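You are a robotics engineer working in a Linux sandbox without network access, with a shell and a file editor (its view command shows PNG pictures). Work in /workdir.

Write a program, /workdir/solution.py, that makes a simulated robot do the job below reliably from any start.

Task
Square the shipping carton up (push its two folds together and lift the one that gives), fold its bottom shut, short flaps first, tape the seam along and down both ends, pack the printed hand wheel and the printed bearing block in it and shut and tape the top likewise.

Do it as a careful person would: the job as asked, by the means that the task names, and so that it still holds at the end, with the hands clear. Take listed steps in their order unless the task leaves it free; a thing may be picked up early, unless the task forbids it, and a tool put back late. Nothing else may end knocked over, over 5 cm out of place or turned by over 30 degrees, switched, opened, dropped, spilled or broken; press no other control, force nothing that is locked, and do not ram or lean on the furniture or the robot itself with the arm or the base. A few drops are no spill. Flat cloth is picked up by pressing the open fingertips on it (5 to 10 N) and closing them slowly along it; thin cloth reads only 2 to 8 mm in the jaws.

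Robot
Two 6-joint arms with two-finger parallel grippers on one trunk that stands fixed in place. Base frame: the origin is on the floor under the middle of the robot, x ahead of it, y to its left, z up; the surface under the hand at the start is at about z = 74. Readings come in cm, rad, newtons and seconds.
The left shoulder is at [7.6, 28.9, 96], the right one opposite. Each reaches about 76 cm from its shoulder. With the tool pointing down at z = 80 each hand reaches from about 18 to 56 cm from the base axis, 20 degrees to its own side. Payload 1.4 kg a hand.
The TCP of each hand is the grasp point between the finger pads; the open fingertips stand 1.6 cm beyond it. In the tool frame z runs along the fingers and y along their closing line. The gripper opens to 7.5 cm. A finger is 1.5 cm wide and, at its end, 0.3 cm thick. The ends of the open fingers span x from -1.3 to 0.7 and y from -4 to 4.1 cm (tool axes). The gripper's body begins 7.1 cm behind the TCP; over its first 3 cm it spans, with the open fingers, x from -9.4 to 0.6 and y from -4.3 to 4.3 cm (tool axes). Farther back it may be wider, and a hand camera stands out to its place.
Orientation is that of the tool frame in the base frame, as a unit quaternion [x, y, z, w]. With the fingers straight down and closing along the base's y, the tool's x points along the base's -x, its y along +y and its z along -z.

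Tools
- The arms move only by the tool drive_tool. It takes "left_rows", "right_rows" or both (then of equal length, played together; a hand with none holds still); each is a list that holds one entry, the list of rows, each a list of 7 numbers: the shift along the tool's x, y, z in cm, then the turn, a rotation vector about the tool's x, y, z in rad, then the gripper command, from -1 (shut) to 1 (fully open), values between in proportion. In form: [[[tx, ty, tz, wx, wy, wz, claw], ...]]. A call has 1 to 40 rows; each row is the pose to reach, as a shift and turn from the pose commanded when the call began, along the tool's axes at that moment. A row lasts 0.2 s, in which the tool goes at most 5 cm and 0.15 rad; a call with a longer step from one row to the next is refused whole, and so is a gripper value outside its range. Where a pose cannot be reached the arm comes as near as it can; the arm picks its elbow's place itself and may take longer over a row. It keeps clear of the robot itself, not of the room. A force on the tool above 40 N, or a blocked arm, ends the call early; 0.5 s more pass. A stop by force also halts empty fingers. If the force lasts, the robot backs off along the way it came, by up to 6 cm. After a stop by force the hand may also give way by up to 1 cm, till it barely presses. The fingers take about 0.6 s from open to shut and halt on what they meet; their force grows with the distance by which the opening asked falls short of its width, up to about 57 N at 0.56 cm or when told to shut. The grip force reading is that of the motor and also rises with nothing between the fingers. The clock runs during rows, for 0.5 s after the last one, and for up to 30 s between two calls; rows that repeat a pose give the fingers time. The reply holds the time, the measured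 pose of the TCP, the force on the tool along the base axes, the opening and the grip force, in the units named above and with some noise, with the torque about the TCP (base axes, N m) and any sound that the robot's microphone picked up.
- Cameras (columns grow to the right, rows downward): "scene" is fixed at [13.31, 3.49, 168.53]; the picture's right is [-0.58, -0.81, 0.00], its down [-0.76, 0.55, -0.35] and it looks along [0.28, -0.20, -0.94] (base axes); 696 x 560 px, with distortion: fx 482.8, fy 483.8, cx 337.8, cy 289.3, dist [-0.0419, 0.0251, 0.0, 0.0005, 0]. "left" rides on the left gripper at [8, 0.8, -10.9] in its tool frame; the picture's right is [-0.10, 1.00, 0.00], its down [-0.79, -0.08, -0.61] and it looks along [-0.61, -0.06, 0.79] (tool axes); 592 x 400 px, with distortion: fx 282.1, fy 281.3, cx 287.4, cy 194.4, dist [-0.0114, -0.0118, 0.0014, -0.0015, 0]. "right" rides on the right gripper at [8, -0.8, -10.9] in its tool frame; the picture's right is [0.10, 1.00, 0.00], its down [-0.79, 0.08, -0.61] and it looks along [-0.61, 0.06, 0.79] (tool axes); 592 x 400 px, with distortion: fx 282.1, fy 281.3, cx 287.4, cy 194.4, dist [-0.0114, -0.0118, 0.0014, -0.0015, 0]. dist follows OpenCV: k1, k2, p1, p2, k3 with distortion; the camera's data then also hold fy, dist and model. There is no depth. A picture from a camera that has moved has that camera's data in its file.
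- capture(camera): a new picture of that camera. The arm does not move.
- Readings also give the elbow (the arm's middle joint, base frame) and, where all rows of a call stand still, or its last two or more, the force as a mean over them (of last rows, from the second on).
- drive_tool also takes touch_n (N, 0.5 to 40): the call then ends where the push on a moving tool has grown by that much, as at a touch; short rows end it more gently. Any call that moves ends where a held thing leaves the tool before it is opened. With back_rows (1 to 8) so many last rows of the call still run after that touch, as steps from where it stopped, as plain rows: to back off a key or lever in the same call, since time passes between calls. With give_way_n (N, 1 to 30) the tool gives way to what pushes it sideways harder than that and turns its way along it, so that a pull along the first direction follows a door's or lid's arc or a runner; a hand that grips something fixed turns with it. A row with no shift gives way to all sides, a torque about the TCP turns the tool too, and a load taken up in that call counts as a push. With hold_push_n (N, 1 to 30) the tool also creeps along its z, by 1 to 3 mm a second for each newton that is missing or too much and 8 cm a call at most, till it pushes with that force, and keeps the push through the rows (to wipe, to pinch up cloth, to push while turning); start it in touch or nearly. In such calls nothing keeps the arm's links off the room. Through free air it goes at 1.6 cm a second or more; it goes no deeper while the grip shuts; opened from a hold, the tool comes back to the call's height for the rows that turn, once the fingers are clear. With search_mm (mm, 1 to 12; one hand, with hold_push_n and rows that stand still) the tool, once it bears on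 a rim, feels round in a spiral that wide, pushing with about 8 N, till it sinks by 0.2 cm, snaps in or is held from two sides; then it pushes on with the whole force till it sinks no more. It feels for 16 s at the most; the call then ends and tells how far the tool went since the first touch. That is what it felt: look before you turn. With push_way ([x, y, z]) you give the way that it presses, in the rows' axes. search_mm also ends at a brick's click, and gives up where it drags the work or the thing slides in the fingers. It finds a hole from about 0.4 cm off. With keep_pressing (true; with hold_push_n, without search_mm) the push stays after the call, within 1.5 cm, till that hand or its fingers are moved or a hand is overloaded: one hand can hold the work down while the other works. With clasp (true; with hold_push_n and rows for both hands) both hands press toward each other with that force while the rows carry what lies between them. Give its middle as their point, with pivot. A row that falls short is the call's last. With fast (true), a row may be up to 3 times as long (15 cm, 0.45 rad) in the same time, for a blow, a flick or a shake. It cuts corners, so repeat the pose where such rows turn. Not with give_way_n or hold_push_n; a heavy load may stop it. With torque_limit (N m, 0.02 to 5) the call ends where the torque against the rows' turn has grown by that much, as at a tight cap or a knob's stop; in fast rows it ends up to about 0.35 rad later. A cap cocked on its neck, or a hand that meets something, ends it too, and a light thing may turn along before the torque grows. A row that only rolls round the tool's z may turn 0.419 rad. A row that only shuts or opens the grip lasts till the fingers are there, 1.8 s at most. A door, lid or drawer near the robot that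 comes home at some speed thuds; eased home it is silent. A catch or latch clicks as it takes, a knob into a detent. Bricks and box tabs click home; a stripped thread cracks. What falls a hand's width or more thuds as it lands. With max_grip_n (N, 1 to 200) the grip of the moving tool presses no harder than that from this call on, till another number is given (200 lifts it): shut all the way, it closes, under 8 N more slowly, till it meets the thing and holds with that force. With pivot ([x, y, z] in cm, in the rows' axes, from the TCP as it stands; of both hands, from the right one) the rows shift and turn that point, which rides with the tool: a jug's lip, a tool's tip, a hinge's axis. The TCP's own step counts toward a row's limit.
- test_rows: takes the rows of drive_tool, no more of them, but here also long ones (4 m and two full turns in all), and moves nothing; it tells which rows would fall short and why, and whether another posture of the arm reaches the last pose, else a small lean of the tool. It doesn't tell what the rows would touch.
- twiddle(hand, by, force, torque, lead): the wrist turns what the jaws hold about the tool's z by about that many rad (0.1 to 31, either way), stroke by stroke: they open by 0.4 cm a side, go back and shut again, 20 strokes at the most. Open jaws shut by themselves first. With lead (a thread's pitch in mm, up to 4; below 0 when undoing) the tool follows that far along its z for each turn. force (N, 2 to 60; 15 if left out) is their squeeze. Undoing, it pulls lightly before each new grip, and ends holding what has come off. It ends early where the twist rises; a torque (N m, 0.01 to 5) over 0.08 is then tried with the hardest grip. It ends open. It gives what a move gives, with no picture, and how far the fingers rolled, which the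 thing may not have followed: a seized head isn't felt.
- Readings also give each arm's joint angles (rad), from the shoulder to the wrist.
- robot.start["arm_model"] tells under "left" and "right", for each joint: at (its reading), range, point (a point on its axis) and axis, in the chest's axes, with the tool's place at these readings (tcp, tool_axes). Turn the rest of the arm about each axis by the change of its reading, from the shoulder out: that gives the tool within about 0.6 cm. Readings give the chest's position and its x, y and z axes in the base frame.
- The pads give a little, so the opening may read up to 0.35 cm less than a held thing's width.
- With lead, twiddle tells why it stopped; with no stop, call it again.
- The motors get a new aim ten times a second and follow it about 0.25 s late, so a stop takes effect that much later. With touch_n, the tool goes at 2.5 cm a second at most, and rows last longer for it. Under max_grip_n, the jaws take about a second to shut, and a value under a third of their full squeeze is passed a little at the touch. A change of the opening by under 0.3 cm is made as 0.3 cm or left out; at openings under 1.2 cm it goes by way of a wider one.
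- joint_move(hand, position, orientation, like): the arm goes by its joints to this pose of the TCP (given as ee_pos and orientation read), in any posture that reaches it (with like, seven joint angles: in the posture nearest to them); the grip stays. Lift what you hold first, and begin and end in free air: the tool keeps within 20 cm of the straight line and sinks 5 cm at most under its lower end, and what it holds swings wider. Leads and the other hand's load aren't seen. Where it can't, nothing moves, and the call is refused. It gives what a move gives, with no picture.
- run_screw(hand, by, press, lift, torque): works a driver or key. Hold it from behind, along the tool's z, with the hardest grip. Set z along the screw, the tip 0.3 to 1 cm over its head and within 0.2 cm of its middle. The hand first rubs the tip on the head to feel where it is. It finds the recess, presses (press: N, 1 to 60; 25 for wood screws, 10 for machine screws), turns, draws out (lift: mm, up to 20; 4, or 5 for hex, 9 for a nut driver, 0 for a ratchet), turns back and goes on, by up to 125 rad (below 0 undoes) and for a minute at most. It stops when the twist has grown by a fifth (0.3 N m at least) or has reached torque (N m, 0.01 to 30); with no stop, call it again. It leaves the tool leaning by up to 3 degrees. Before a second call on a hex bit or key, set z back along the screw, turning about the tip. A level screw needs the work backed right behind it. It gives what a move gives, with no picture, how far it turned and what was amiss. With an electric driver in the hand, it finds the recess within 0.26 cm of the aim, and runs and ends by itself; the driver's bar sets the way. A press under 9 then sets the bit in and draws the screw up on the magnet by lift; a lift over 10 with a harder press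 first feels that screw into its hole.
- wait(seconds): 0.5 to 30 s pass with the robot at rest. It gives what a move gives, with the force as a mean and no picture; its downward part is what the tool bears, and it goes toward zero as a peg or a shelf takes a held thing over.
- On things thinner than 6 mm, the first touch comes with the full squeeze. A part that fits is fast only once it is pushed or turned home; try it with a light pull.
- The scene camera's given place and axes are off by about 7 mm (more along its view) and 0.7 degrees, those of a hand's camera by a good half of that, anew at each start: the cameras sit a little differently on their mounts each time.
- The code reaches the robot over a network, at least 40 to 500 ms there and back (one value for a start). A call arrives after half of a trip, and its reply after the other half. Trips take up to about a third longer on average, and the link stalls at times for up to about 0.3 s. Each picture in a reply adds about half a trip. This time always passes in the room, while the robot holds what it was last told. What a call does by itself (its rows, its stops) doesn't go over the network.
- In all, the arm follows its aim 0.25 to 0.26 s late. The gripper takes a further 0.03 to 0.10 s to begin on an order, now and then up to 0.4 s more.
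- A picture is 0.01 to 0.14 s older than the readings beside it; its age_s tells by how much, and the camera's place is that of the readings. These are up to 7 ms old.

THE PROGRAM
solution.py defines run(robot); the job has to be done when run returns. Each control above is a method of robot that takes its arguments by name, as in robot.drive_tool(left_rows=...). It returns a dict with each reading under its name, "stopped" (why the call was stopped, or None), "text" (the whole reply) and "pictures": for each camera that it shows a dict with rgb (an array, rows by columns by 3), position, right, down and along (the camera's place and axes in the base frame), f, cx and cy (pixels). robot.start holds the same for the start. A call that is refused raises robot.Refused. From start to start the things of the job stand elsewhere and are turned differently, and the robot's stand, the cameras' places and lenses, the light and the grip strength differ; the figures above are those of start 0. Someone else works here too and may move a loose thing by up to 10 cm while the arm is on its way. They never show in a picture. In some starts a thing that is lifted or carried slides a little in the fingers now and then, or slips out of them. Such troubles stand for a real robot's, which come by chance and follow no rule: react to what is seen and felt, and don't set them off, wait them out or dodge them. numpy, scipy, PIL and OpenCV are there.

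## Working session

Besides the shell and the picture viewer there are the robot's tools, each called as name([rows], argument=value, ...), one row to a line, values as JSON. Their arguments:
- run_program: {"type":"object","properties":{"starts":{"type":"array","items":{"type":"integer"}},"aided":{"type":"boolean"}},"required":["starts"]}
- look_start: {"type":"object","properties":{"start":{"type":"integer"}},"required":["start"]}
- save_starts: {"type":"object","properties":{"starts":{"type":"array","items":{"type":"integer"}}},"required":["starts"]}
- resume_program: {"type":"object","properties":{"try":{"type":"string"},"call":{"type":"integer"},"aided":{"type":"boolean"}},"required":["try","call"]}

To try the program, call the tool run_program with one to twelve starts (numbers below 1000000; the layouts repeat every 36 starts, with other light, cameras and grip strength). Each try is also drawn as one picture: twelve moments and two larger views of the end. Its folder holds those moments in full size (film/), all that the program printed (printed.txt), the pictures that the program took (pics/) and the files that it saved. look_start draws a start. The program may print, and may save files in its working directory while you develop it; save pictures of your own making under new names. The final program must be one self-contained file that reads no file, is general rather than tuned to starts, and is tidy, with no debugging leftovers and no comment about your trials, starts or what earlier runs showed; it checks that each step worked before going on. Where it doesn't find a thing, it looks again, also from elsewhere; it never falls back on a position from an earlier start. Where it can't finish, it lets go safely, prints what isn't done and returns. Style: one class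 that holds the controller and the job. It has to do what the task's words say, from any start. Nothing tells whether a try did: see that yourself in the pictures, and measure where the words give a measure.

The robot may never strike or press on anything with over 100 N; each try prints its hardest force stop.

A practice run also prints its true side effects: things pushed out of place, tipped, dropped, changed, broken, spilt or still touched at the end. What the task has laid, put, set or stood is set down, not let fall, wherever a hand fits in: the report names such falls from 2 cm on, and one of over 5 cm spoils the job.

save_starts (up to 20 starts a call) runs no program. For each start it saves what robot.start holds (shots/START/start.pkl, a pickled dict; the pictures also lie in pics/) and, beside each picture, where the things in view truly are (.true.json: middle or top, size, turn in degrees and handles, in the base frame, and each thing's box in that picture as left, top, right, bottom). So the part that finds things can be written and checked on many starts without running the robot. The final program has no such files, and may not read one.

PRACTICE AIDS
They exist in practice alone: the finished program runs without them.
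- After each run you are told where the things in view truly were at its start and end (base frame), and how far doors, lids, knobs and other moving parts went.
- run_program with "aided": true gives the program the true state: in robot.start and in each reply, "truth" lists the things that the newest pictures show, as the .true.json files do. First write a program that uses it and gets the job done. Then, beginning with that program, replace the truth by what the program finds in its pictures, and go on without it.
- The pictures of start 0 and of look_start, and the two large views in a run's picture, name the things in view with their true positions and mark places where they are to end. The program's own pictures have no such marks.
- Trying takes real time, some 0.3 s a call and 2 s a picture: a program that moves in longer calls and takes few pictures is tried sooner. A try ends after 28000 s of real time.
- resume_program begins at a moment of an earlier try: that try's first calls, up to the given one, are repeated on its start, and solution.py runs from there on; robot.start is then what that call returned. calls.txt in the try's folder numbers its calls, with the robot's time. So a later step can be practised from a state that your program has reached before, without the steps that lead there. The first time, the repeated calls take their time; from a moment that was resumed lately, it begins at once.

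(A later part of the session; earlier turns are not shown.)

```bash
cd /workdir && cat src/1z_vision.py
```

```text
# Pictures. The tints are logarithms, measured against the grey of the table. Open is 0 where an arm is in the way.
View = namedtuple("View", "eye axes lens dist red yellow bright open")


def ramp(x, zero, one):
    return np.clip((x - zero) / (one - zero), 0, 1)


def blurred(image, sigma):
    return cv2.GaussianBlur(np.float32(image), (0, 0), sigma)


def view_of(picture):
    r, g, b = np.moveaxis(np.log(blurred(picture["rgb"], 0.7) + 4), -1, 0)
    tints, glare = np.array([r - g, g - b, g]), picture["rgb"].max(-1) > 250
    grey = (np.abs(tints[0]) + np.abs(tints[1]) < 0.4) & (g >= np.median(g[~glare])) & ~glare
    tints -= np.median(tints[:, grey if grey.any() else ~glare], axis=1)[:, None, None]
    return View(V(*picture["position"]), np.column_stack([picture[axis] for axis in ("right", "down", "along")]),
                V(picture["f"], picture.get("fy", picture["f"]), picture["cx"], picture["cy"]),
                picture.get("dist", np.zeros(5)), *tints, np.ones_like(g))


def depth(view, points):
    return (points - view.eye) @ view.axes[:, 2]


def project(view, points):
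    x, y, z = np.moveaxis((points - view.eye) @ view.axes, -1, 0)
    x, y = x / np.maximum(z, 0.5), y / np.maximum(z, 0.5)
    (k1, k2, p1, p2, k3), r = view.dist, np.minimum(x * x + y * y, 2)
    gain = 1 + r * (k1 + r * (k2 + r * k3))
    return np.stack([x * gain + 2 * p1 * x * y + p2 * (r + 2 * x * x),
                     y * gain + 2 * p2 * x * y + p1 * (r + 2 * y * y)], -1) * view.lens[:2] + view.lens[2:]


def sample(image, pixels):
    """The image at these pixels; 0 outside it."""
    values = cv2.remap(image, np.float32(pixels).reshape(-1, pixels.shape[-2], 2), None, cv2.INTER_LINEAR)
    return values.reshape(pixels.shape[:-1] + image.shape[2:])


def cover(evidence, outlines):
    """The sum of the evidence within the convex hulls of these sets of pixels."""
    low = np.maximum(np.min([outline.min(0) for outline in outlines], 0), 0).astype(int)
    high = np.maximum(np.max([outline.max(0) for outline in outlines], 0) + 2, 0).astype(int)
    part = evidence[low[1]:high[1], low[0]:high[0]]
    if not part.size:
        return 0.0
    mask = np.zeros((3 * part.shape[0], 3 * part.shape[1]), np.uint8)
    for outline in outlines:
        cv2.fillConvexPoly(mask, cv2.convexHull(np.int32(16 * (3 * (outline - low) + 1))), 255, shift=4)
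    return float((cv2.resize(mask, part.shape[::-1], interpolation=cv2.INTER_AREA) * part).sum()) / 255


def climb(merit, start, spread, rounds=16, crowd=36):
    """The best merit near a start and its parameters, found by drawing ever nearer to the best of a crowd of guesses."""
    random, spread = np.random.default_rng(0), V(*spread)
    middle, scatter, best = np.zeros(len(spread)), np.eye(len(spread)), (merit(V(*start)), V(*start))
    weights = np.log((crowd // 4 + 1) / np.arange(1, crowd // 4 + 1))
    weights /= weights.sum()
    for _ in range(rounds):
        guesses = random.multivariate_normal(middle, scatter, crowd)
        merits = V(*[merit(start + guess * spread) for guess in guesses])
        top = guesses[np.argsort(-merits)[:len(weights)]]
        best = max(best, (merits.max(), start + top[0] * spread), key=lambda option: option[0])
        scatter = 0.5 * scatter + 0.45 * ((top - middle).T * weights) @ (top - middle)
        middle = weights @ top
    return best


def card_colour(view):
    """From -1 to 1: how much each pixel speaks for cardboard."""
    warm, hue = view.red + view.yellow, view.red - 0.65 * view.yellow
    tan = ramp(warm - 0.12 * np.clip(view.bright, 0, 1), 0.12, 0.3)
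    odd = np.maximum(np.maximum(ramp(hue, 0.07, 0.15), ramp(hue, -0.18, -0.3)), ramp(warm, 0.75, 0.9))
    return np.float32((tan * (1 - 1.5 * odd) - (1 - tan) * (0.15 + 0.85 * ramp(view.bright, -1.6, -0.8))) * view.open)


def contrast(view, sigma=1.1):
    """For each pixel, the strength of the edge there times the cosine and the sine of twice its direction."""
    dx, dy = (cv2.Sobel(np.float32(view.bright), -1, *order) / 8 for order in ((1, 0), (0, 1)))
    doubled = blurred(np.dstack([dy * dy - dx * dx, -2 * dx * dy]), sigma)
    size = np.linalg.norm(doubled, axis=-1) + 1e-9
    return np.float32(doubled * (np.sqrt(size) / (np.sqrt(size) + 0.03) / size * view.open)[..., None])


def edge_merit(view, edges, quads):
    """How well the edges of these parallelograms show, as far as they don't hide each other; in pixels."""
    share = ((np.arange(8) + 0.5) / 8)[:, None]
    first, second = quads.reshape(-1, 1, 3), np.roll(quads, 1, 1).reshape(-1, 1, 3)
    points = first + share * (second - first)
    sides = np.stack([quads[:, 1] - quads[:, 0], quads[:, 3] - quads[:, 0]], 1)
    inverses = np.linalg.inv(np.concatenate([sides, unit(np.cross(sides[:, 0], sides[:, 1]))[:, None]], 1))
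    eye, local = (view.eye - quads[:, :1]) @ inverses, (points.reshape(-1, 3) - quads[:, :1]) @ inverses
    hit = local + (eye - local) * (local[..., 2:] / (local[..., 2:] - eye[..., 2:] + 1e-9))
    hidden = ((local[..., 2] * np.sign(eye[..., 2]) < -0.08) & (np.abs(hit[..., :2] - 0.5).max(-1) < 0.49)).any(0)
    pixels = project(view, points)
    dx, dy = (pixels[:, -1] - pixels[:, 0]).T * 8 / 7
    length = np.hypot(dx, dy) + 1e-6
    shown = (sample(edges, pixels) * np.column_stack([dx * dx - dy * dy, 2 * dx * dy])[:, None]).sum(-1) / length[:, None]
    shown = np.maximum(shown, 0) - 0.15 * length[:, None] * sample(view.open, pixels)
    return shown.ravel() @ ~hidden / 8


def carton_judge(view):
    """A function that tells how well a state of the carton explains the view, in cm²."""
    colour, edges = card_colour(view), contrast(view)

    def judge(carton):
        quads, size = panels(carton), depth(view, carton.centre) / view.lens[0]
        return size ** 2 * cover(colour, project(view, quads)) + 1.5 * size * edge_merit(view, edges, quads)
    return judge


def fit_carton(judge, guess, loose=1.0, bends=()):
    """The merit and the state of the carton that does best before a judge, starting from a guess. Bends are the
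    angles that its upper flaps may have taken."""
    up = int(guess.axes[2, 2] > 0)
    free = [] if not bends or not standing(guess) else [0, 2] if guess.flaps[up, ::2].min() > 35 else [0, 1, 2, 3]

    def state(x):
        angles = guess.flaps.copy()
        angles[up, free] += x[4:]
        return resting(guess.centre[:2] + x[:2], Rz(x[2]) @ guess.axes, np.clip(guess.shear + x[3], 2, 178), angles)

    def merit(x):
        return judge(state(x)) - np.minimum(0.015 * x[4:] ** 2, 14).sum()
    best, x = climb(merit, np.zeros(4 + len(free)), (loose, loose, 4 * loose, 6 * (guess.shear > 8), *[0] * len(free)), 12)
    if free:
        for k in 2 * list(range(len(free))):
            x = max((np.r_[x[:4 + k], angle - guess.flaps[up, free[k]], x[5 + k:]] for angle in bends), key=merit)
        best, x = climb(merit, x, (0.3, 0.3, 1.5, 3, *[3] * len(free)), 12)
    return best, state(x)


def tumbled(view, judge, carton):
    """The three likeliest ways in which the carton may have come to lie after a fall. Small turns are preferred."""
    places = V(*product(np.arange(-24, 25, 2), np.arange(-24, 25, 2), [0])) + carton.centre * V(1, 1, 0) + (TABLE + 8) * Z
    around = V(*product((-7, 0, 7), (-7, 0, 7), (-4, 4)))
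    place = places[np.argmax(sample(card_colour(view), project(view, places[:, None] + around)).sum(1))]
    lying = [R @ spin for R in (LYING, Rx(180) @ LYING) for spin in (np.eye(3), Rz(carton.shear))]
    guesses = [resting(place[:2] + shift, Rz(yaw) @ R, carton.shear, carton.flaps)
               for R in [np.eye(3), BOTTOM_UP] + lying for yaw in range(0, 360, 20) for shift in product((-3, 0, 3), repeat=2)]
    return sorted(guesses, key=lambda guess: 15 * apart(guess, carton)[1] - judge(guess))[:3]


def blanked(view, carton):
    """The view without what the carton hides."""
    left = view.open.copy()
    for quad in project(view, panels(carton)):
        cv2.fillConvexPoly(left, np.int32(np.round(quad)), 0)
    return view._replace(open=cv2.erode(left, np.ones((3, 3))))


def misfit(view, carton):
    """The share of the carton's outline that isn't cardboard, plus the share of a rim round it that is."""
    colour, quads = card_colour(view), project(view, panels(carton))
    grown = (quads[:, :, None] + 2 * view.lens[0] / depth(view, carton.centre) * V(*product((-1, 1), (-1, 1)))).reshape(12, -1, 2)
    tan, whole = np.maximum(colour, 0), cover(view.open, quads) + 1
    return cover(np.maximum(-colour, 0), quads) / whole + (cover(tan, grown) - cover(tan, quads)) / whole


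def tape_shows(view, carton):
    """Tells whether the upper seam is redder than the flaps beside it, or shinier, all along."""
    points = carton.centre + WALL * Z + V(*product(np.arange(-9, 10, 1.5), (-5, -1, 0, 1, 5), [0])) @ carton.axes.T
    pixels, stripe = project(view, points.reshape(-1, 5, 3)), V(-3, 2, 2, 2, -3) / 6
    redder, brighter = (sample(np.float32(tint), pixels) @ stripe for tint in (view.red, view.bright))
    return np.mean(redder + 0.4 * np.maximum(brighter, 0) > 0.05) > 0.8


def fingertip_shift(view, pose):
    """By how many pixels the shut fingertips lie off their place in a view, over cardboard, and how well they match."""
    p, R = pose
    scale, steps = view.lens[0] / depth(view, p), np.arange(-7, 7.01, 0.1)
    tip = project(view, p + R @ TIP)
    patch = sample(-card_colour(view), tip + scale * np.dstack(np.meshgrid(steps, steps)))
    shape = np.full((45, 45), -1, np.float32)
    cv2.fillConvexPoly(shape, cv2.convexHull(np.int32(16 * (22 + (project(view, p + FINGER_END @ R.T) - tip) / scale * 10))), 1, shift=4)
    shape *= np.hypot(*np.mgrid[-22:23, -22:23]) < 22.5
    match = cv2.matchTemplate(ramp(patch, -1, 0.3) * 2 - 1, shape, cv2.TM_CCOEFF_NORMED)
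    _, quality, _, best = cv2.minMaxLoc(match)
    return scale * steps[22 + np.array(best)], quality


def hued(view, share):
    """From -1 to 1, for a colour that each pixel has to this share. Dark pixels say little."""
    return np.float32((share - (1 - share) * (0.2 + 0.8 * ramp(view.bright, -1.6, -0.8))) * view.open)


def green(view):
    return hued(view, ramp(-view.red, 0.15, 0.35) * ramp(view.yellow, -0.1, 0.1))


def yellow(view):
    return hued(view, ramp(view.yellow - 1.5 * np.abs(view.red), 0.2, 0.45))


def red(view):
    return hued(view, ramp(view.red - np.abs(view.yellow), 0.2, 0.45))


def red_or_orange(view):
    return hued(view, ramp(2 * view.red + np.maximum(view.yellow, 0), 0.7, 1.0) * ramp(view.red, 0.2, 0.3))


def printed(view):
    """Small patches that are warmer in colour than what lies round them."""
    window = np.ones((int(view.lens[0] / 6),) * 2, np.uint8)
    return hued(view, ramp(cv2.morphologyEx(blurred(view.red + view.yellow, 2), cv2.MORPH_TOPHAT, window), 0.07, 0.15))


def brick(xs, ys, zs):
    return V(*product(xs, ys, zs))


def drum(x, y, radius, zs):
    return V(*[V(x, y, z) + radius * heading(angle) for angle in range(0, 360, 24) for z in zs])


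# How things look: colours, each with the convex bodies that have it, from the table under the thing's middle.
HANDLE, LEAN = brick((-15.3, -2.3), (-3, -0.7), (1.1, 4.5)), 26.6
LOOKS = {
    "block": [(green, [brick((-3.6, 3.6), (-1.4, 1.4), (0, 0.8)), drum(0, 1.7, 1.7, (-1.4, 1.4))[:, [0, 2, 1]]])],
    "wheel": [(yellow, [drum(0, 0, 2.5, (0, 1.8)), drum(0, 0, 0.9, (1.8, 3))])],
    "gun": [(red, [HANDLE, drum(3.6, 0.75, 3.7, (5.5,))]), (red_or_orange, [HANDLE, drum(3.6, 0.75, 5.4, (0.5, 5.4))])],
    "flat carton": [(card_colour, [brick((x, x + 12.4), (y, y + 12.2), (0.6,)) for x in (-12.4, 0) for y in (-18.3, -6.1, 6.1)])],
    "leaflet": [(printed, [brick((0,), (y - 4.2, y + 4.2), zs) @ Ry(LEAN).T
                           for y in (-15.4, -5.1, 5.1, 15.4) for zs in ((3.5, 10.5), (16, 24))])]}

YAWS = {"block": range(-90, 90, 20), "wheel": [0], "gun": range(-180, 180, 15)}


def spot(view, name, low, high, yaws):
    """Looks for a thing between two corners of the table. Gives the share of it that shows, its place and its yaw."""
    looks = [(colour(view), bodies) for colour, bodies in LOOKS[name]]
    size = np.ptp(np.vstack(looks[0][1]), axis=0).max()
    step = 0.6 + size / 30
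    places = V(*product(np.arange(low[0], high[0], step), np.arange(low[1], high[1], step), [TABLE]))
    probes = [np.vstack([body.mean(0) + share * (body[::len(body) // 9 + 1] - body.mean(0)) for body in bodies for share in (0.3, 0.75)])
              for _, bodies in looks]
    scores = [sum(sample(evidence, project(view, places[:, None] + points @ Rz(yaw).T)).mean(1)
                  for (evidence, _), points in zip(looks, probes)) for yaw in yaws]
    turn, place = np.unravel_index(np.argmax(scores), np.shape(scores))

    def merit(x, looks=looks):
        return sum(cover(evidence, [project(view, V(x[0], x[1], TABLE) + body @ Rz(x[2]).T) for body in bodies])
                   for evidence, bodies in looks)
    best, x = climb(merit, V(*places[place, :2], yaws[turn]), (step, step, np.ptp(yaws[:2]) / 2), 12, 24)
    whole = sum(cv2.contourArea(cv2.convexHull(np.float32(project(view, V(x[0], x[1], TABLE) + body @ Rz(x[2]).T))))
                for _, bodies in looks for body in bodies)
    framed = merit(x, [(np.ones_like(view.open), bodies) for _, bodies in looks])
    return best / max(framed, 0.4 * whole, 30), V(x[0], x[1], TABLE), x[2]


def table_edges(view):
    """The near edge's x and the left edge's y, where the grey top gives way to the floor."""
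    warm = view.red + view.yellow
    top = ramp(np.abs(warm), 0.25, 0.15) * ramp(view.bright, -1.1, -0.7)
    floor = np.maximum(ramp(view.red - 0.5 * view.yellow, 0.1, 0.18) * ramp(view.yellow, 0.05, 0.15), ramp(view.bright, -0.9, -1.3))
    xs, ys = np.arange(12, 60, 0.25), np.arange(-70, 45, 0.25)
    pixels = project(view, V(*product(xs, ys, [TABLE])).reshape(len(xs), -1, 3))
    top, floor = (sample(np.float32(image * view.open), pixels) for image in (top, floor))
    near = (floor[:-6] * top[6:]).sum(1) + (floor[:-6] * top[3:-3]).sum(1)
    edge = xs[np.argmax(near * (xs[:-6] < 42)) + 2]
    left = ((floor[:, 6:] * top[:, :-6]).T + (floor[:, 6:] * top[:, 3:-3]).T) @ (xs > edge)
    return edge, ys[np.argmax(left * (ys[:-6] > 0)) + 4]
```

```bash
cd /workdir && cat src/3_see.py
```

```text
    # ---------------------------------------------------------------- seeing

    def capture(self, camera):
        """A view by a camera, set right as far as that is known, with the arms blanked out."""
        self.now = {**self.now, **self.robot.capture(camera=camera)}
        view = view_of(self.now["pictures"][camera])
        if camera == "scene":
            view = view._replace(lens=view.lens + self.lens_error)
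        else:
            (read, read_axes), (place, axes) = self.reading(camera), self.pose(camera)
            view = view._replace(eye=place + axes @ read_axes.T @ (view.eye - read), axes=axes @ read_axes.T @ view.axes)
        for hand in set(HANDS) - {camera}:
            middles, radii = arm_balls(hand, self.joints(hand), self.width[hand], self.load[hand])
            for pixel, distance, radius in zip(project(view, middles), depth(view, middles), radii + 1):
                if distance > radius and np.abs(pixel).max() < 3000:
                    cv2.circle(view.open, tuple(np.int32(pixel)), int(radius * view.lens[0] / distance), 0, -1)
        return view

    def sight(self, hand, q, targets):
        """Room between an arm and the scene camera's lines of sight to the targets."""
        middles, radii = arm_balls(hand, q, self.width[hand], self.load[hand])
        offset = middles - self.eye
        along = np.maximum(offset @ unit(targets - self.eye).T, 0)
        return (np.sqrt(np.maximum((offset ** 2).sum(-1)[..., None] - along ** 2, 0)).min(-1) - radii).min(-1)

    def look(self, targets):
        """Takes the arms out of the scene camera's view of the targets and gives that view."""
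        goals = {}
        for hand in HANDS:
            now = self.joints(hand)
            if self.sight(hand, now, targets) > 1.5:
                continue
            poses = [(V(6, 30 * SIDE[hand], height) + reach * heading(SIDE[hand] * swing),
                      Rz(SIDE[hand] * swing) @ leaning(X, tilt))
                     for swing, reach, height, tilt in product(range(-15, 106, 15), (24, 32, 42), (86, 98), (0, 30))]
            poses = [pose for pose in poses if inverse(hand, pose)[1] > 0.1]
            q = np.array([inverse(hand, pose)[0] for pose in poses])
            merit = (np.minimum(self.sight(hand, q, targets), 4) + 10 * np.minimum(self.clearance(hand, q, without=("arm",)) - 4, 0)
                     - np.abs(q - now).max(1) - 0.3 * np.abs(q - now).sum(1))
            if np.abs(q - now).max(1)[np.argmax(merit)] > 0.1:
                goals[hand] = poses[np.argmax(merit)]
        if goals:
            self.travel(goals)
        return self.capture("scene")

    def views(self, targets, count=4):
        """One view of the targets after another: by the scene camera, then by the hands' cameras, each time from the
        place that shows best what they haven't shown yet."""
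        if self.overhead:
            yield self.look(targets)
        options, wanted = [], np.ones(len(targets))
        for hand, swing, reach, height, tilt in product(HANDS, range(-75, 76, 15), range(20, 50, 6), (96, 102), (0, 12, 25)):
            p, R = V(6, 30 * SIDE[hand], height) + reach * heading(swing), leaning(heading(swing), tilt)
            q, room = inverse(hand, (p, R))
            if room > 0.05 and self.clearance(hand, q, 7.5, ("arm",)) > 2:
                rays = unit(targets - p - R @ LENS)
                ahead, aside = np.degrees(np.arcsin(rays @ R[:, :2] * (-1, 1))).T
                shown = ramp(np.abs(ahead - 28), 25, 15) * ramp(np.abs(aside), 40, 25)
                options.append((shown * rays[:, 2] ** 2, hand, (p, R, 7.5)))
        for _ in range(min(count, len(options))):
            shown, hand, pose = options.pop(np.argmax([option[0] @ wanted for option in options]))
            wanted *= 1 - 0.9 * shown
            options = [(merit * (0.5 if apart(other, pose)[0] < 8 else 1), by, other) for merit, by, other in options]
            self.give_room(hand)
            self.travel({hand: pose})
            self.wait(0.5)
            yield self.capture(hand)
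            if self.overhead:
                yield self.capture("scene")

    def survey(self):
        """Finds the table's edges and the things on it, and sets the scene camera right by the fingertips."""
        self.carton, self.things = None, {}
        table = V(*product((28, 45, 62), range(-62, 26, 12), [TABLE]))
        for view in self.views(table):
            if self.see_table(view):
                break
        else:
            raise Trouble("the carton or the leaflet is not to be seen")
        if self.overhead:
            self.calibrate()
            if not self.see_table(self.look(table)):
                self.see_carton()
        self.find_missing()
        self.gun_home = self.things["gun"]
        self.plan_stands()

    def see_table(self, view):
        """Reads the whole layout from one view. Tells whether the flat carton and the leaflet show in it."""
        share, place, yaw = spot(view, "flat carton", (25, -50), (68, 20), range(-90, 90, 10))
        if share < 0.6:
            return False
        judge = carton_judge(view)
        carton = max((fit_carton(judge, resting(place, Rz(yaw + flip) @ LYING, 2, (0, 0, 0, 0)), 0.4) for flip in (0, 180)),
                     key=lambda fit: fit[0])[1]
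        share, place, yaw = spot(blanked(view, carton), "leaflet", (carton.centre[0] + 8, -50), (95, 20), range(-16, 17, 8))
        if share < 0.3:
            return False
        self.carton, self.seen, self.leaflet = carton, carton, Thing(place - X, yaw - 2)
        self.things = {name: thing for name in SIZE if (thing := self.locate(view, name))}
        places = np.array([thing.centre for thing in self.things.values()] + [carton.centre + V(-9, 12, 0)])
        edge, side = table_edges(view)
        self.edge, self.side = min(edge, places[:, 0].min() - 2), max(side, places[:, 1].max() + 2)
        return True

    def calibrate(self):
        """Holds shut fingertips over the flat carton, across the scene camera's line of sight, and sees how far off they show."""
        options, shifts = [], []
        for hand, aside, way, tilt in product(HANDS, (6, 0, -6), range(-90, 91, 15), (30, 42, 55)):
            behind = self.carton.centre + aside * self.carton.axes[:, 0]
            ray, R = unit(behind - self.eye), leaning(heading(way), tilt)
            tip = behind + ray * 6 / ray[2]
            q, reach = inverse(hand, (tip - R @ TIP, R))
            if reach > 0.15 and self.clearance(hand, q, 0, ("arm",)) > 2:
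                room = self.sight(hand, q, tip[None] + 3 * unit(R[:, 2] - ray * (ray @ R[:, 2])))
                options.append((min(room, 2) - 3 * max(R[:, 2] @ ray, 0.35) - np.linalg.norm(tip[:2] - (43, -10)) / 100, hand, tip, R))
        for _ in range(min(4, len(options))):
            _, hand, tip, R = max(options, key=lambda option: option[0])
            options = [(merit - 0.4 * (other == hand) * (apart((tip, R), pose)[1] < 0.2), other, *pose) for merit, other, *pose in options]
            self.give_room(hand)
            self.travel({hand: (tip - R @ TIP, R, 0)})
            self.grip(0, hand)
            view = self.capture("scene")
            shift, match = fingertip_shift(view._replace(open=np.ones_like(view.open)), self.pose(hand))
            near = [other for other in shifts if np.linalg.norm(other - shift) < 0.9 * view.lens[0] / depth(view, tip)]
            if match > 0.65 and near:
                self.lens_error = self.lens_error + V(0, 0, *np.mean(near + [shift], 0))
                return
            shifts += [shift] * (match > 0.65)
        raise Trouble("the fingertips don't show in the scene camera")

    def locate(self, view, name, near=None, least=0.5):
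        """A part or the gun as it shows in a view, anywhere on the table or near a place; or None."""
        low, high = ((16, -80 if name == "gun" else -50), (82, 36)) if near is None else (near - 12, near + 12)
        share, place, yaw = spot(view, name, low, high, YAWS[name])
        return Thing(place + SIZE[name][2] / 2 * Z, yaw) if share > least else None

    def find(self, name):
        """Looks for a loose thing all over the table. A part may be in the carton."""
        areas = [V(*product((28, 45, 62), range(-64, -15, 12) if name == "gun" else range(-22, 27, 12), [TABLE]))]
        fits_in = name in PARTS and self.top_is_up()
        if fits_in:
            areas.insert(0, self.carton.centre + V(*product((-4, 4), (-4, 4), [-3])))
        found = (self.locate(view, name, least=0.35 if fits_in else 0.5) for view in chain(*map(self.views, areas)))
        thing = next(filter(None, found), None)
        if thing and fits_in and box_distance(thing.centre + Z, carton_box(self.carton)) < 0:
            self.packed.add(name)
        elif thing:
            self.things[name] = thing
            self.packed.discard(name)
        elif name not in self.packed:
            raise Trouble("the " + name + " is not to be seen")

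    def find_missing(self):
        for name in sorted(set(SIZE) - set(self.things) - self.packed):
            self.find(name)

    def see_close(self, hand, name):
        """Looks at a thing with the hand that is about to take it."""
        known = self.things.pop(name)
        thing = self.locate(self.capture(hand), name, known.centre, 0.12 if name == "gun" else 0.3)
        if thing is None:
            raise Trouble("the " + name + " is gone")
        turned = wrap(thing.yaw - known.yaw, 360 if name == "gun" else 180) * (name != "wheel")
        shift = thing.centre - known.centre
        off = np.linalg.norm(shift + (Rz(known.yaw + turned) - Rz(known.yaw)) @ GUN_GRIP * (name == "gun"))
        if off > 2.5 or abs(turned) > 20:
            self.things[name] = thing
            raise Trouble("the " + name + " was moved")
        trust = np.interp(max(off, abs(turned) / 7), (1.2, 2.5), (0.35, 0.8))
        self.things[name] = Thing(known.centre + trust * shift, known.yaw + trust * turned)
        return self.things[name]

    def see_carton(self):
        """Sees how the carton lies now, starting from how it should, and where the other things are. Gives the view."""
        for view in self.views(np.vstack([panels(self.carton), panels(self.seen)]).reshape(-1, 3)):
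            judge = carton_judge(view)
            folded = standing(self.carton) and self.seen.flaps[int(self.top_is_up()), ::2].min() > 40
            bends = range(42, 97, 6) if folded else range(-30, 121, 6)
            merit, carton = fit_carton(judge, self.carton, 1.3, bends)
            for limit, guesses in ((0.08, lambda: [fit_carton(judge, self.carton, 4)[1], self.seen]),
                                   (0.2, lambda: tumbled(view, judge, self.seen))):
                for guess in guesses() if misfit(view, carton) > limit else []:
                    merit, carton = max((merit + 10, carton), fit_carton(judge, guess, 2, bends), key=lambda fit: fit[0])
                    merit = judge(carton)
            if misfit(view, carton) < 0.25 and sample(view.open, project(view, panels(carton))).mean() > 0.6:
                self.carton = self.seen = carton
                if self.rolled:
                    self.taped, self.rolled = self.taped + bool(not standing(carton) or tape_shows(view, carton)), False
                for name, thing in self.things.items():
                    self.things[name] = self.locate(blanked(view, carton), name, thing.centre, 0.62) or thing
                return view
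        raise Trouble("the carton is not to be seen")

    def check_carton(self):
        """Makes sure that the carton was not moved while the hands came to it."""
        if not self.overhead:
            return
        judge = carton_judge(self.capture("scene"))
        merit, carton = fit_carton(judge, self.carton, 4)
        if merit > judge(self.carton) + 45 and apart(carton, self.carton)[0] > 2:
            self.carton = carton
            raise Trouble("the carton was moved")
```

```bash
cd /workdir && sed -n 1,300p src/4_steps.py
```

```text
    # ---------------------------------------------------------------- the wheel and the block

    def grasps(self, name, thing, most_tilt=50):
        """Poses from which to take a part, the most upright first."""
        found = []
        yaws = [(thing.yaw + flip + skew, abs(skew)) for flip in (0, 180) for skew in (0, -20, 20)]
        for (yaw, skew), pitch, roll, along in product(
                yaws if name == "block" else [(yaw, 0) for yaw in range(-150, 151, 15)],
                (0, 15, -15, 30, -30, 40, 48), (0, 12, -12), (0, -2.2) if name == "block" else (0,)):
            tilt = np.hypot(pitch, roll)
            if tilt <= most_tilt:
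                place = thing.centre * V(1, 1, 0) + (TABLE + 0.9 + abs(roll) / 20) * Z
                place = place + along * heading(thing.yaw) * np.sign(cos(yaw - thing.yaw))
                R = Rz(yaw) @ Ry(-pitch) @ Rx(roll) @ DOWN
                place = place + (R[:, 2] * V(1, 1, 0)) * 0.8
                cost = abs(pitch) + 2 * abs(roll) + skew - 8 * along + (name == "wheel") * abs(yaw) / 30
                found.append((cost, (place - R @ TIP, R)))
        return [pose for _, pose in sorted(found, key=lambda grasp: grasp[0])]

    def best_grasp(self, name, then, most_tilt=50):
        """The hand and the pose for taking a part, such that then(hand, grip) finds a way on; or None."""
        thing, best = self.things[name], (0, None)
        for pose, hand in product(self.grasps(name, thing, most_tilt), HANDS):
            if inverse(hand, pose)[1] > 0.02:
                ease = self.ease(hand, [pose, self.above(pose)], 7.5, (name, "arm"))
                if ease > best[0]:
                    ease = min(ease, then(hand, self.in_hand(thing, pose))[0])
                best = max(best, (ease, (hand, pose)), key=lambda option: option[0])
                if ease >= 0.7:
                    break
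        return best[1]

    @staticmethod
    def in_hand(thing, pose):
        """A thing's middle and axes in the tool's axes."""
        return pose[1].T @ (thing.centre - pose[0]), pose[1].T @ Rz(thing.yaw)

    def placing(self, hand, name, grip, spot):
        """Ease and pose for setting a part down at a spot."""
        middle, axes = grip
        radial = azimuth(spot - SHOULDER * V(1, -SIDE[hand], 1)) - azimuth(axes[1]) + 90
        options = []
        for off in (0, -25, 25, -50, 50):
            R = Rz(radial + off) @ axes.T
            down = (spot + 0.2 * Z - R @ middle, R)
            options.append((self.ease(hand, [down, self.above(down)], 7, (name, "arm")) - abs(off) / 500, down))
        return max(options, key=lambda option: option[0])

    @staticmethod
    def above(pose, height=6):
        return pose[0] + height * unit(Z - pose[1][:, 2]), pose[1]

    def pick(self, name, then, most_tilt=50):
        """Takes a part. Gives the hand and how it holds the part."""
        grasp = self.best_grasp(name, then, most_tilt)
        if grasp is None:
            raise Trouble("the " + name + " is out of reach")
        (hand, pose), planned = grasp, self.things[name]
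        self.give_room(hand)
        self.travel({hand: (*self.above(pose), 7.5)})
        thing = self.see_close(hand, name)
        turn = Rz(thing.yaw - planned.yaw)
        pose = (thing.centre + turn @ (pose[0] - planned.centre), turn @ pose[1])
        self.follow({hand: [self.above(pose, 4), pose]}, speed=1.5)
        del self.things[name]
        if self.grip(0, hand, force=25) < 0.6:
            self.follow({hand: [(*pose, 7.5), self.above(pose)]})
            raise Trouble("the fingers missed the " + name)
        grip = self.in_hand(thing, pose)
        self.load[hand] = np.array([[*grip[0], 1.2]])
        self.put_down[hand] = lambda: self.set_down(hand, name, grip, thing.centre)
        self.follow({hand: [self.above(pose)]})
        return hand, grip

    def free_spot(self, name, outlines, hands):
        """The best place for a part outside these outlines and near to these hands, and how much better it is."""
        spots = np.array([self.things[name].centre] + [
            (x, y, TABLE + SIZE[name][2] / 2) for x in np.arange(self.edge + 3.5, 62, 1)
            for y in np.arange(self.side - 3.5, -35, -1) if x < self.foot(y) - 4 or y > self.leaflet.centre[1] + 28])
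        hulls = [cv2.convexHull(np.float32(outline[..., :2]).reshape(-1, 2)) for outline in outlines + [panels(self.carton)]]
        room = np.array([min(-cv2.pointPolygonTest(hull, tuple(spot[:2]), True) for hull in hulls) for spot in spots])
        room -= SIZE[name][0] / 2
        for ball in np.vstack([thing_balls(other, thing) for other, thing in self.things.items() if other != name]):
            room[1:] = np.minimum(room[1:], np.linalg.norm(spots[1:] - ball[:3], axis=1) - ball[3] - 3.5)
        far = sum(np.maximum(np.hypot(spots[:, 0] - 6, spots[:, 1] - 30 * SIDE[hand]) - 54, 0) for hand in hands)
        brink = np.maximum(5.5 - np.minimum(spots[:, 0] - self.edge, self.side - spots[:, 1]), 0)
        merit = np.minimum(room, 2.5) - 0.25 * (far + np.maximum(29 - spots[:, 0], 0)) - 0.3 * brink
        best = 1 + np.argmax((merit - 0.01 * np.linalg.norm(spots - spots[0], axis=1))[1:])
        return spots[best], merit[best] - merit[0]

    def store(self, name, spot):
        hand, grip = self.pick(name, lambda hand, grip: self.placing(hand, name, grip, spot))
        self.set_down(hand, name, grip, spot)

    def set_down(self, hand, name, grip, spot):
        load, self.load[hand] = self.load[hand], None
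        pose = self.placing(hand, name, grip, spot)[1]
        self.load[hand] = load
        self.travel({hand: self.above(pose)}, speed=3)
        self.follow({hand: [pose]}, speed=1.2)
        self.let_go(hand, name)
        self.things[name] = Thing(spot, azimuth(pose[1] @ grip[1][:, 0]))
        self.follow({hand: [self.above(pose)]}, hold=0)

    def let_go(self, hand, name):
        if self.now[hand + "_width"] < 0.6:
            raise Trouble("the " + name + " slipped out")
        self.grip(min(self.now[hand + "_width"] + 1.6, 7.5), hand)
        self.load[hand] = None
        del self.put_down[hand]

    def clear_away(self, outlines):
        """Moves the parts that lie within these outlines or far off."""
        for name in sorted(set(PARTS) & set(self.things), key=lambda part: -self.things[part].centre[0]):
            spot, gain = self.free_spot(name, outlines, ("left",))
            if gain > 1.3:
                self.store(name, spot)

    def packing(self, hand, name, grip):
        """Ease and poses for setting a part on the carton's floor: the block along one long wall, the wheel along the other."""
        middle, axes = grip
        centre, along = self.carton.centre * V(1, 1, 0), heading(self.long_axis())
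        aside = np.cross(Z, along) * (-1 if name == "block" else 1)
        options = []
        for pitch in (0, 8, 15, 20):
            R = leaning(along, pitch)
            tilted = Rot.from_rotvec(np.cross(aside, Z) * np.radians(11)).as_matrix() @ R
            height = TABLE + 2 * BOARD + 0.3 + np.abs((tilted @ axes)[2]) @ SIZE[name] / 2 - (tilted @ middle)[2]
            place = centre + (0.19 * pitch - 0.2) * along
            poses = [(place + (TABLE + 22) * Z, leaning(along, pitch + 12)), (place + (TABLE + 13) * Z, R),
                     (place + aside * (3.2 if name == "block" else 2.2) + height * Z, tilted)]
            level = np.degrees(np.arccos(min((R @ axes)[2, 2], 1)))
            options.append((self.ease(hand, poses, 3.0, ("carton", "arm", name)) - pitch / 200 - level / 150, poses))
        return max(options, key=lambda option: option[0])

    def pack(self, name):
        def then(hand, grip):
            return self.packing(hand, name, grip)
        if not self.best_grasp(name, then, 33):
            self.store(name, self.free_spot(name, [], HANDS)[0])
        hand, grip = self.pick(name, then, 33)
        poses = then(hand, grip)[1]
        self.travel({hand: poses[0]}, speed=3)
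        self.follow({hand: poses[1:]}, speed=1.2)
        if apart(self.reading(hand), poses[2])[0] > 2.5:
            raise Trouble("the " + name + " does not go into the carton")
        self.let_go(hand, name)
        self.packed.add(name)
        self.follow({hand: [poses[1], poses[0]]}, hold=0)
        self.find(name)

    # ---------------------------------------------------------------- the flat carton

    def plan_stands(self):
        """Chooses where the carton stands to be taped, bottom up and top up: a place and a yaw for each."""
        found, things, self.things = self.carton, self.things, {}
        self.load["right"] = self.gun_load(GUN_HOLD, GUN_GRIP)
        least = min(max(self.gun_pose(self.gun_home, DOWN)[0][1] + 29, -15), self.side - 12)
        for top in (False, True):
            def stand(x, y, yaw):
                self.carton = resting((x, y), Rz(yaw) @ (np.eye(3) if top else BOTTOM_UP), 90, (90, 90, 90 * top, 0))
            options, best = [], (-99, None)
            for x, y, yaw in product(max(self.edge + 11.5, 39) + np.arange(0, 7, 1.5),
                                     np.arange(least, min(6, self.side - 11), 2), range(-40, -10, 3)):
                stand(x, y, yaw)
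                q, reach = self.gun_joints(FAR_WAY + NEAR_WAY)
                room = self.clearance("right", q, 2.2, ("carton", "arm")).min()
                options.append((min(room, 12 * reach - 1, 2) - (0.01 if top else 0.1) * y + 0.02 * yaw - 0.05 * x, x, y, yaw))
            for merit, x, y, yaw in sorted(options, reverse=True):
                if merit > best[0]:
                    stand(x, y, yaw)
                    ease = min(self.flap_press()[0], self.anchor_press()[0])
                    stand(x, y, yaw - 5)
                    ease = min(ease, self.fold_way("left", True)[0] + 0.5) if merit + 2 * ease - 2 > best[0] else ease
                    best = max(best, (merit + 2 * ease - 2, (V(x, y, 0), yaw)), key=lambda option: option[0])
            self.stands[top] = best[1]
        self.carton, self.things, self.load["right"] = found, things, None

    def work_room(self):
        """The outlines that the standing carton takes until the parts are packed."""
        (stand, yaw), place = self.stands[False], self.square_place()
        states = [(place, 90, 45), (place, 90, 90), (place, 61, 140), (self.pack_place(), 0, 90)]
        states += [(place + f * (stand - place), 90 + f * wrap(yaw - 90, 180), 90) for f in (0.25, 0.5, 0.75, 1)]
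        return [panels(resting(at, Rz(turn) @ BOTTOM_UP, shear, (0, 0, 0, 0))) for at, turn, shear in states]

    def flat_way(self):
        """Places and yaws through which the flat carton slides to where it can be squared."""
        gun = thing_balls("gun", self.things["gun"])
        start, yaw = self.carton.centre, azimuth(self.carton.axes[:, 2])

        def gun_room(place, turn):
            R = Rz(turn) @ self.fold_grip("right", 0)
            tip = place * V(1, 1, 0) - (LONG + SHORT + 1.5) * heading(turn + 90) + TABLE * Z
            middles, radii = arm_balls("right", inverse("right", (tip - R @ TIP, R))[0], 0)
            return (np.linalg.norm(middles[:, None] - gun[:, :3], axis=-1) - gun[:, 3] - radii[:, None]).min()
        end = V(min(max(45.5, self.edge + 12), self.foot(V(-30, 0)).min() - 14), min(self.side - 30, -17), start[2])
        while gun_room(end, 0) < 2 and end[1] < self.side - 22.5:
            end[1] += 0.5
        if (abs(yaw) < 7 and -1.5 < start[0] - end[0] < 3.5 and -2 < start[1] - end[1] < 4 and start[1] < self.side - 21.5
                and gun_room(start, yaw) > min(0.5, gun_room(end, 0) - 1)):
            return [(start, yaw)]
        best = (-99, None)
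        for bulge in product((0, -3, -6, -9), (0, 3, 6)):
            way = [(start + f * (end - start) + sin(180 * f) * V(*bulge, 0), (1 - f) * yaw) for f in np.linspace(0, 1, 9)]
            room = 2.0
            for place, turn in way[1:-1]:
                box = (place + 2.5 * Z, Rz(turn), V(12.4, 18.3, 3))
                corners = place + V(*product((-12.4, 12.4), (-18.3, 18.3), [0])) @ Rz(turn).T
                room = min(room, (box_distance(gun[:, :3], box) - gun[:, 3]).min(), place[0] - self.edge - 9,
                           (self.foot(corners[:, 1]) - corners[:, 0]).min())
            best = max(best, (room - 0.1 * np.linalg.norm(bulge), way), key=lambda option: option[0])
        return best[1]

    def make_room(self, way):
        outlines = [panels(resting(place, Rz(yaw) @ LYING, 2, (0, 0, 0, 0))) for place, yaw in way]
        place, yaw = way[-1]
        hand = place + np.array(list(product((-2, 3), (18, 23), [0]))) @ Rz(yaw).T
        self.clear_away(outlines + [hand] + self.work_room())

    def slide_along(self, way):
        """Presses on the flat carton with both hands and slides it through places and yaws."""
        yaw = way[0][1]
        spot = heading(90 - np.clip(yaw / 2, -45, 45)) * (12 if abs(yaw) > 45 else 15)

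        def presses(hand, back, tilt):
            tips = np.array([(place + Rz(turn) @ (SIDE[hand] * spot - back * X)) * V(1, 1, 0) for place, turn in way])
            drags = [unit(b - a + 1e-6) for a, b in zip(tips, tips[1:])]
            stops = [(tips[0], 4, 0 * Z), (tips[0], 0.5, 0 * Z), (tips[0], -0.3, -4 * Z),
                     *[(tip + 0.5 * drag, -0.3, 2 * drag - 4 * Z) for tip, drag in zip(tips[1:], drags)],
                     (tips[-1], 0.3, 0 * Z), (tips[-1], 4, 0 * Z)]
            return [(*touching(hand, tip + (TABLE + 0.9 + height) * Z,
                               leaning(unit(tip - V(6, 30 * SIDE[hand], 0)), tilt), force), 0) for tip, height, force in stops]
        ways = {hand: max([(self.ease(hand, presses(hand, back, tilt), 0) - back / 30 - tilt / 300, presses(hand, back, tilt))
                           for back, tilt in product((0, 4) if abs(yaw) < 45 else (0,), (15, 28, 40))],
                          key=lambda option: option[0])[1] for hand in HANDS}
        self.travel({hand: ways[hand][0] for hand in HANDS})
        self.check_carton()
        self.follow({hand: ways[hand][1:-2] for hand in HANDS}, speed=1.2, hold=2)
        self.follow({hand: ways[hand][-2:] for hand in HANDS}, speed=1.2, hold=0)
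        self.carton = resting(way[-1][0], LYING, self.carton.shear, self.carton.flaps)

    def fold_grip(self, hand, yaw, tilt=35):
        """The tool's axes for pushing on a fold of the lying carton."""
        return Rz(yaw) @ Rx(-SIDE[hand] * tilt) @ Ry(-15 * (hand == "right")) @ DOWN

    def at_fold(self, hand, place, force=(0, 0, 0), tilt=35):
        """The command that puts the shut fingertips at a place beside the lying carton."""
        return (*touching(hand, place, self.fold_grip(hand, azimuth(self.carton.axes[:, 2]), tilt), force), 0)

    def set_on_table(self, hand, place):
        """Lowers the fingertips to a place on the table. Gives the place at which the hand feels it."""
        if not self.touch(hand, self.at_fold(hand, place - 1.5 * Z), 2.8):
            raise Trouble("the " + hand + " hand does not find the table")
        return self.tip(hand)

    def open_up(self):
        way = self.flat_way()
        self.make_room(way)
        if len(way) > 1:
            self.slide_along(way)
        else:
            self.crease_height += self.open_flat(self.crease_height)

    def open_flat(self, height):
        """Pushes the two folds together, lifts the right one and carries it over the top. The right fingertips have
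        to meet the fold at the height of its crease: gives how much higher to try next."""
        left, middle = self.carton.axes[:, 0], self.carton.centre * V(1, 1, 0) + TABLE * Z
        places = {hand: middle + SIDE[hand] * (LONG + SHORT + 1.6) * left for hand in HANDS}
        self.travel({hand: self.at_fold(hand, places[hand] + 4.5 * Z) for hand in HANDS})
        self.check_carton()
        corner, fold = (self.set_on_table(hand, places[hand]) for hand in HANDS)
        fold, start = fold + height * Z, fold
        self.follow({"left": [self.at_fold("left", corner, -3 * Z)], "right": [self.at_fold("right", fold + 0.3 * Z)]})
        for way in np.arange(0.35, 5.5, 0.35):
            self.follow({"right": [self.at_fold("right", fold + way * left)]}, hold=2)
            met = way > 1 and V(*self.now["right_wrist_force"]) @ left < -4
            if met:
                break
            fold[2] += np.clip(start[2] + height - self.tip("right")[2], -0.3, 0.3) * 0.6
        fold, span = self.tip("right"), np.linalg.norm(self.tip("left") - self.tip("right"))

        def arc(angle, force, out=0):
            place = fold + 2 * SHORT * left + (2 * SHORT + out) * (Z * sin(angle) - left * cos(angle))
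            return self.at_fold("right", place, force * unit(corner - place))
        if met:
            stops = ((0, 5), (7, 8), (10, 14), (10, 19), (20, 17), (34, 12))
            self.follow({"right": [arc(*stop) for stop in stops],
                         "left": [self.at_fold("left", corner, -3 * Z - 0.6 * force * left) for _, force in stops]}, speed=0.5, hold=2)
        stiff = met and np.linalg.norm(self.tip("left") - self.tip("right")) > span - 1.6
        if not met:
            way = [self.at_fold("right", fold + 4 * Z)]
        elif stiff:
            self.follow({"right": [arc(20, 8)], "left": [self.at_fold("left", corner, -2 * Z)]}, speed=1, hold=0)
            way = [arc(3, 3), arc(2, 0, 2), arc(15, 0, 3)]
        else:
            self.follow({"right": [arc(45, 6), arc(65, 2), arc(85, 2, -0.8), arc(107, 2, -1.2)],
                         "left": [self.at_fold("left", corner, -2 * Z, tilt) for tilt in (35, 40, 48, 52)]}, speed=1)
            self.wait(25)
            way = [arc(85, 0, -0.8), arc(65, 0), arc(52, 0), arc(47, 0, 4)]
            self.carton = resting(corner - left * (LONG + 4.4), self.carton.axes, 55, self.carton.flaps)
```

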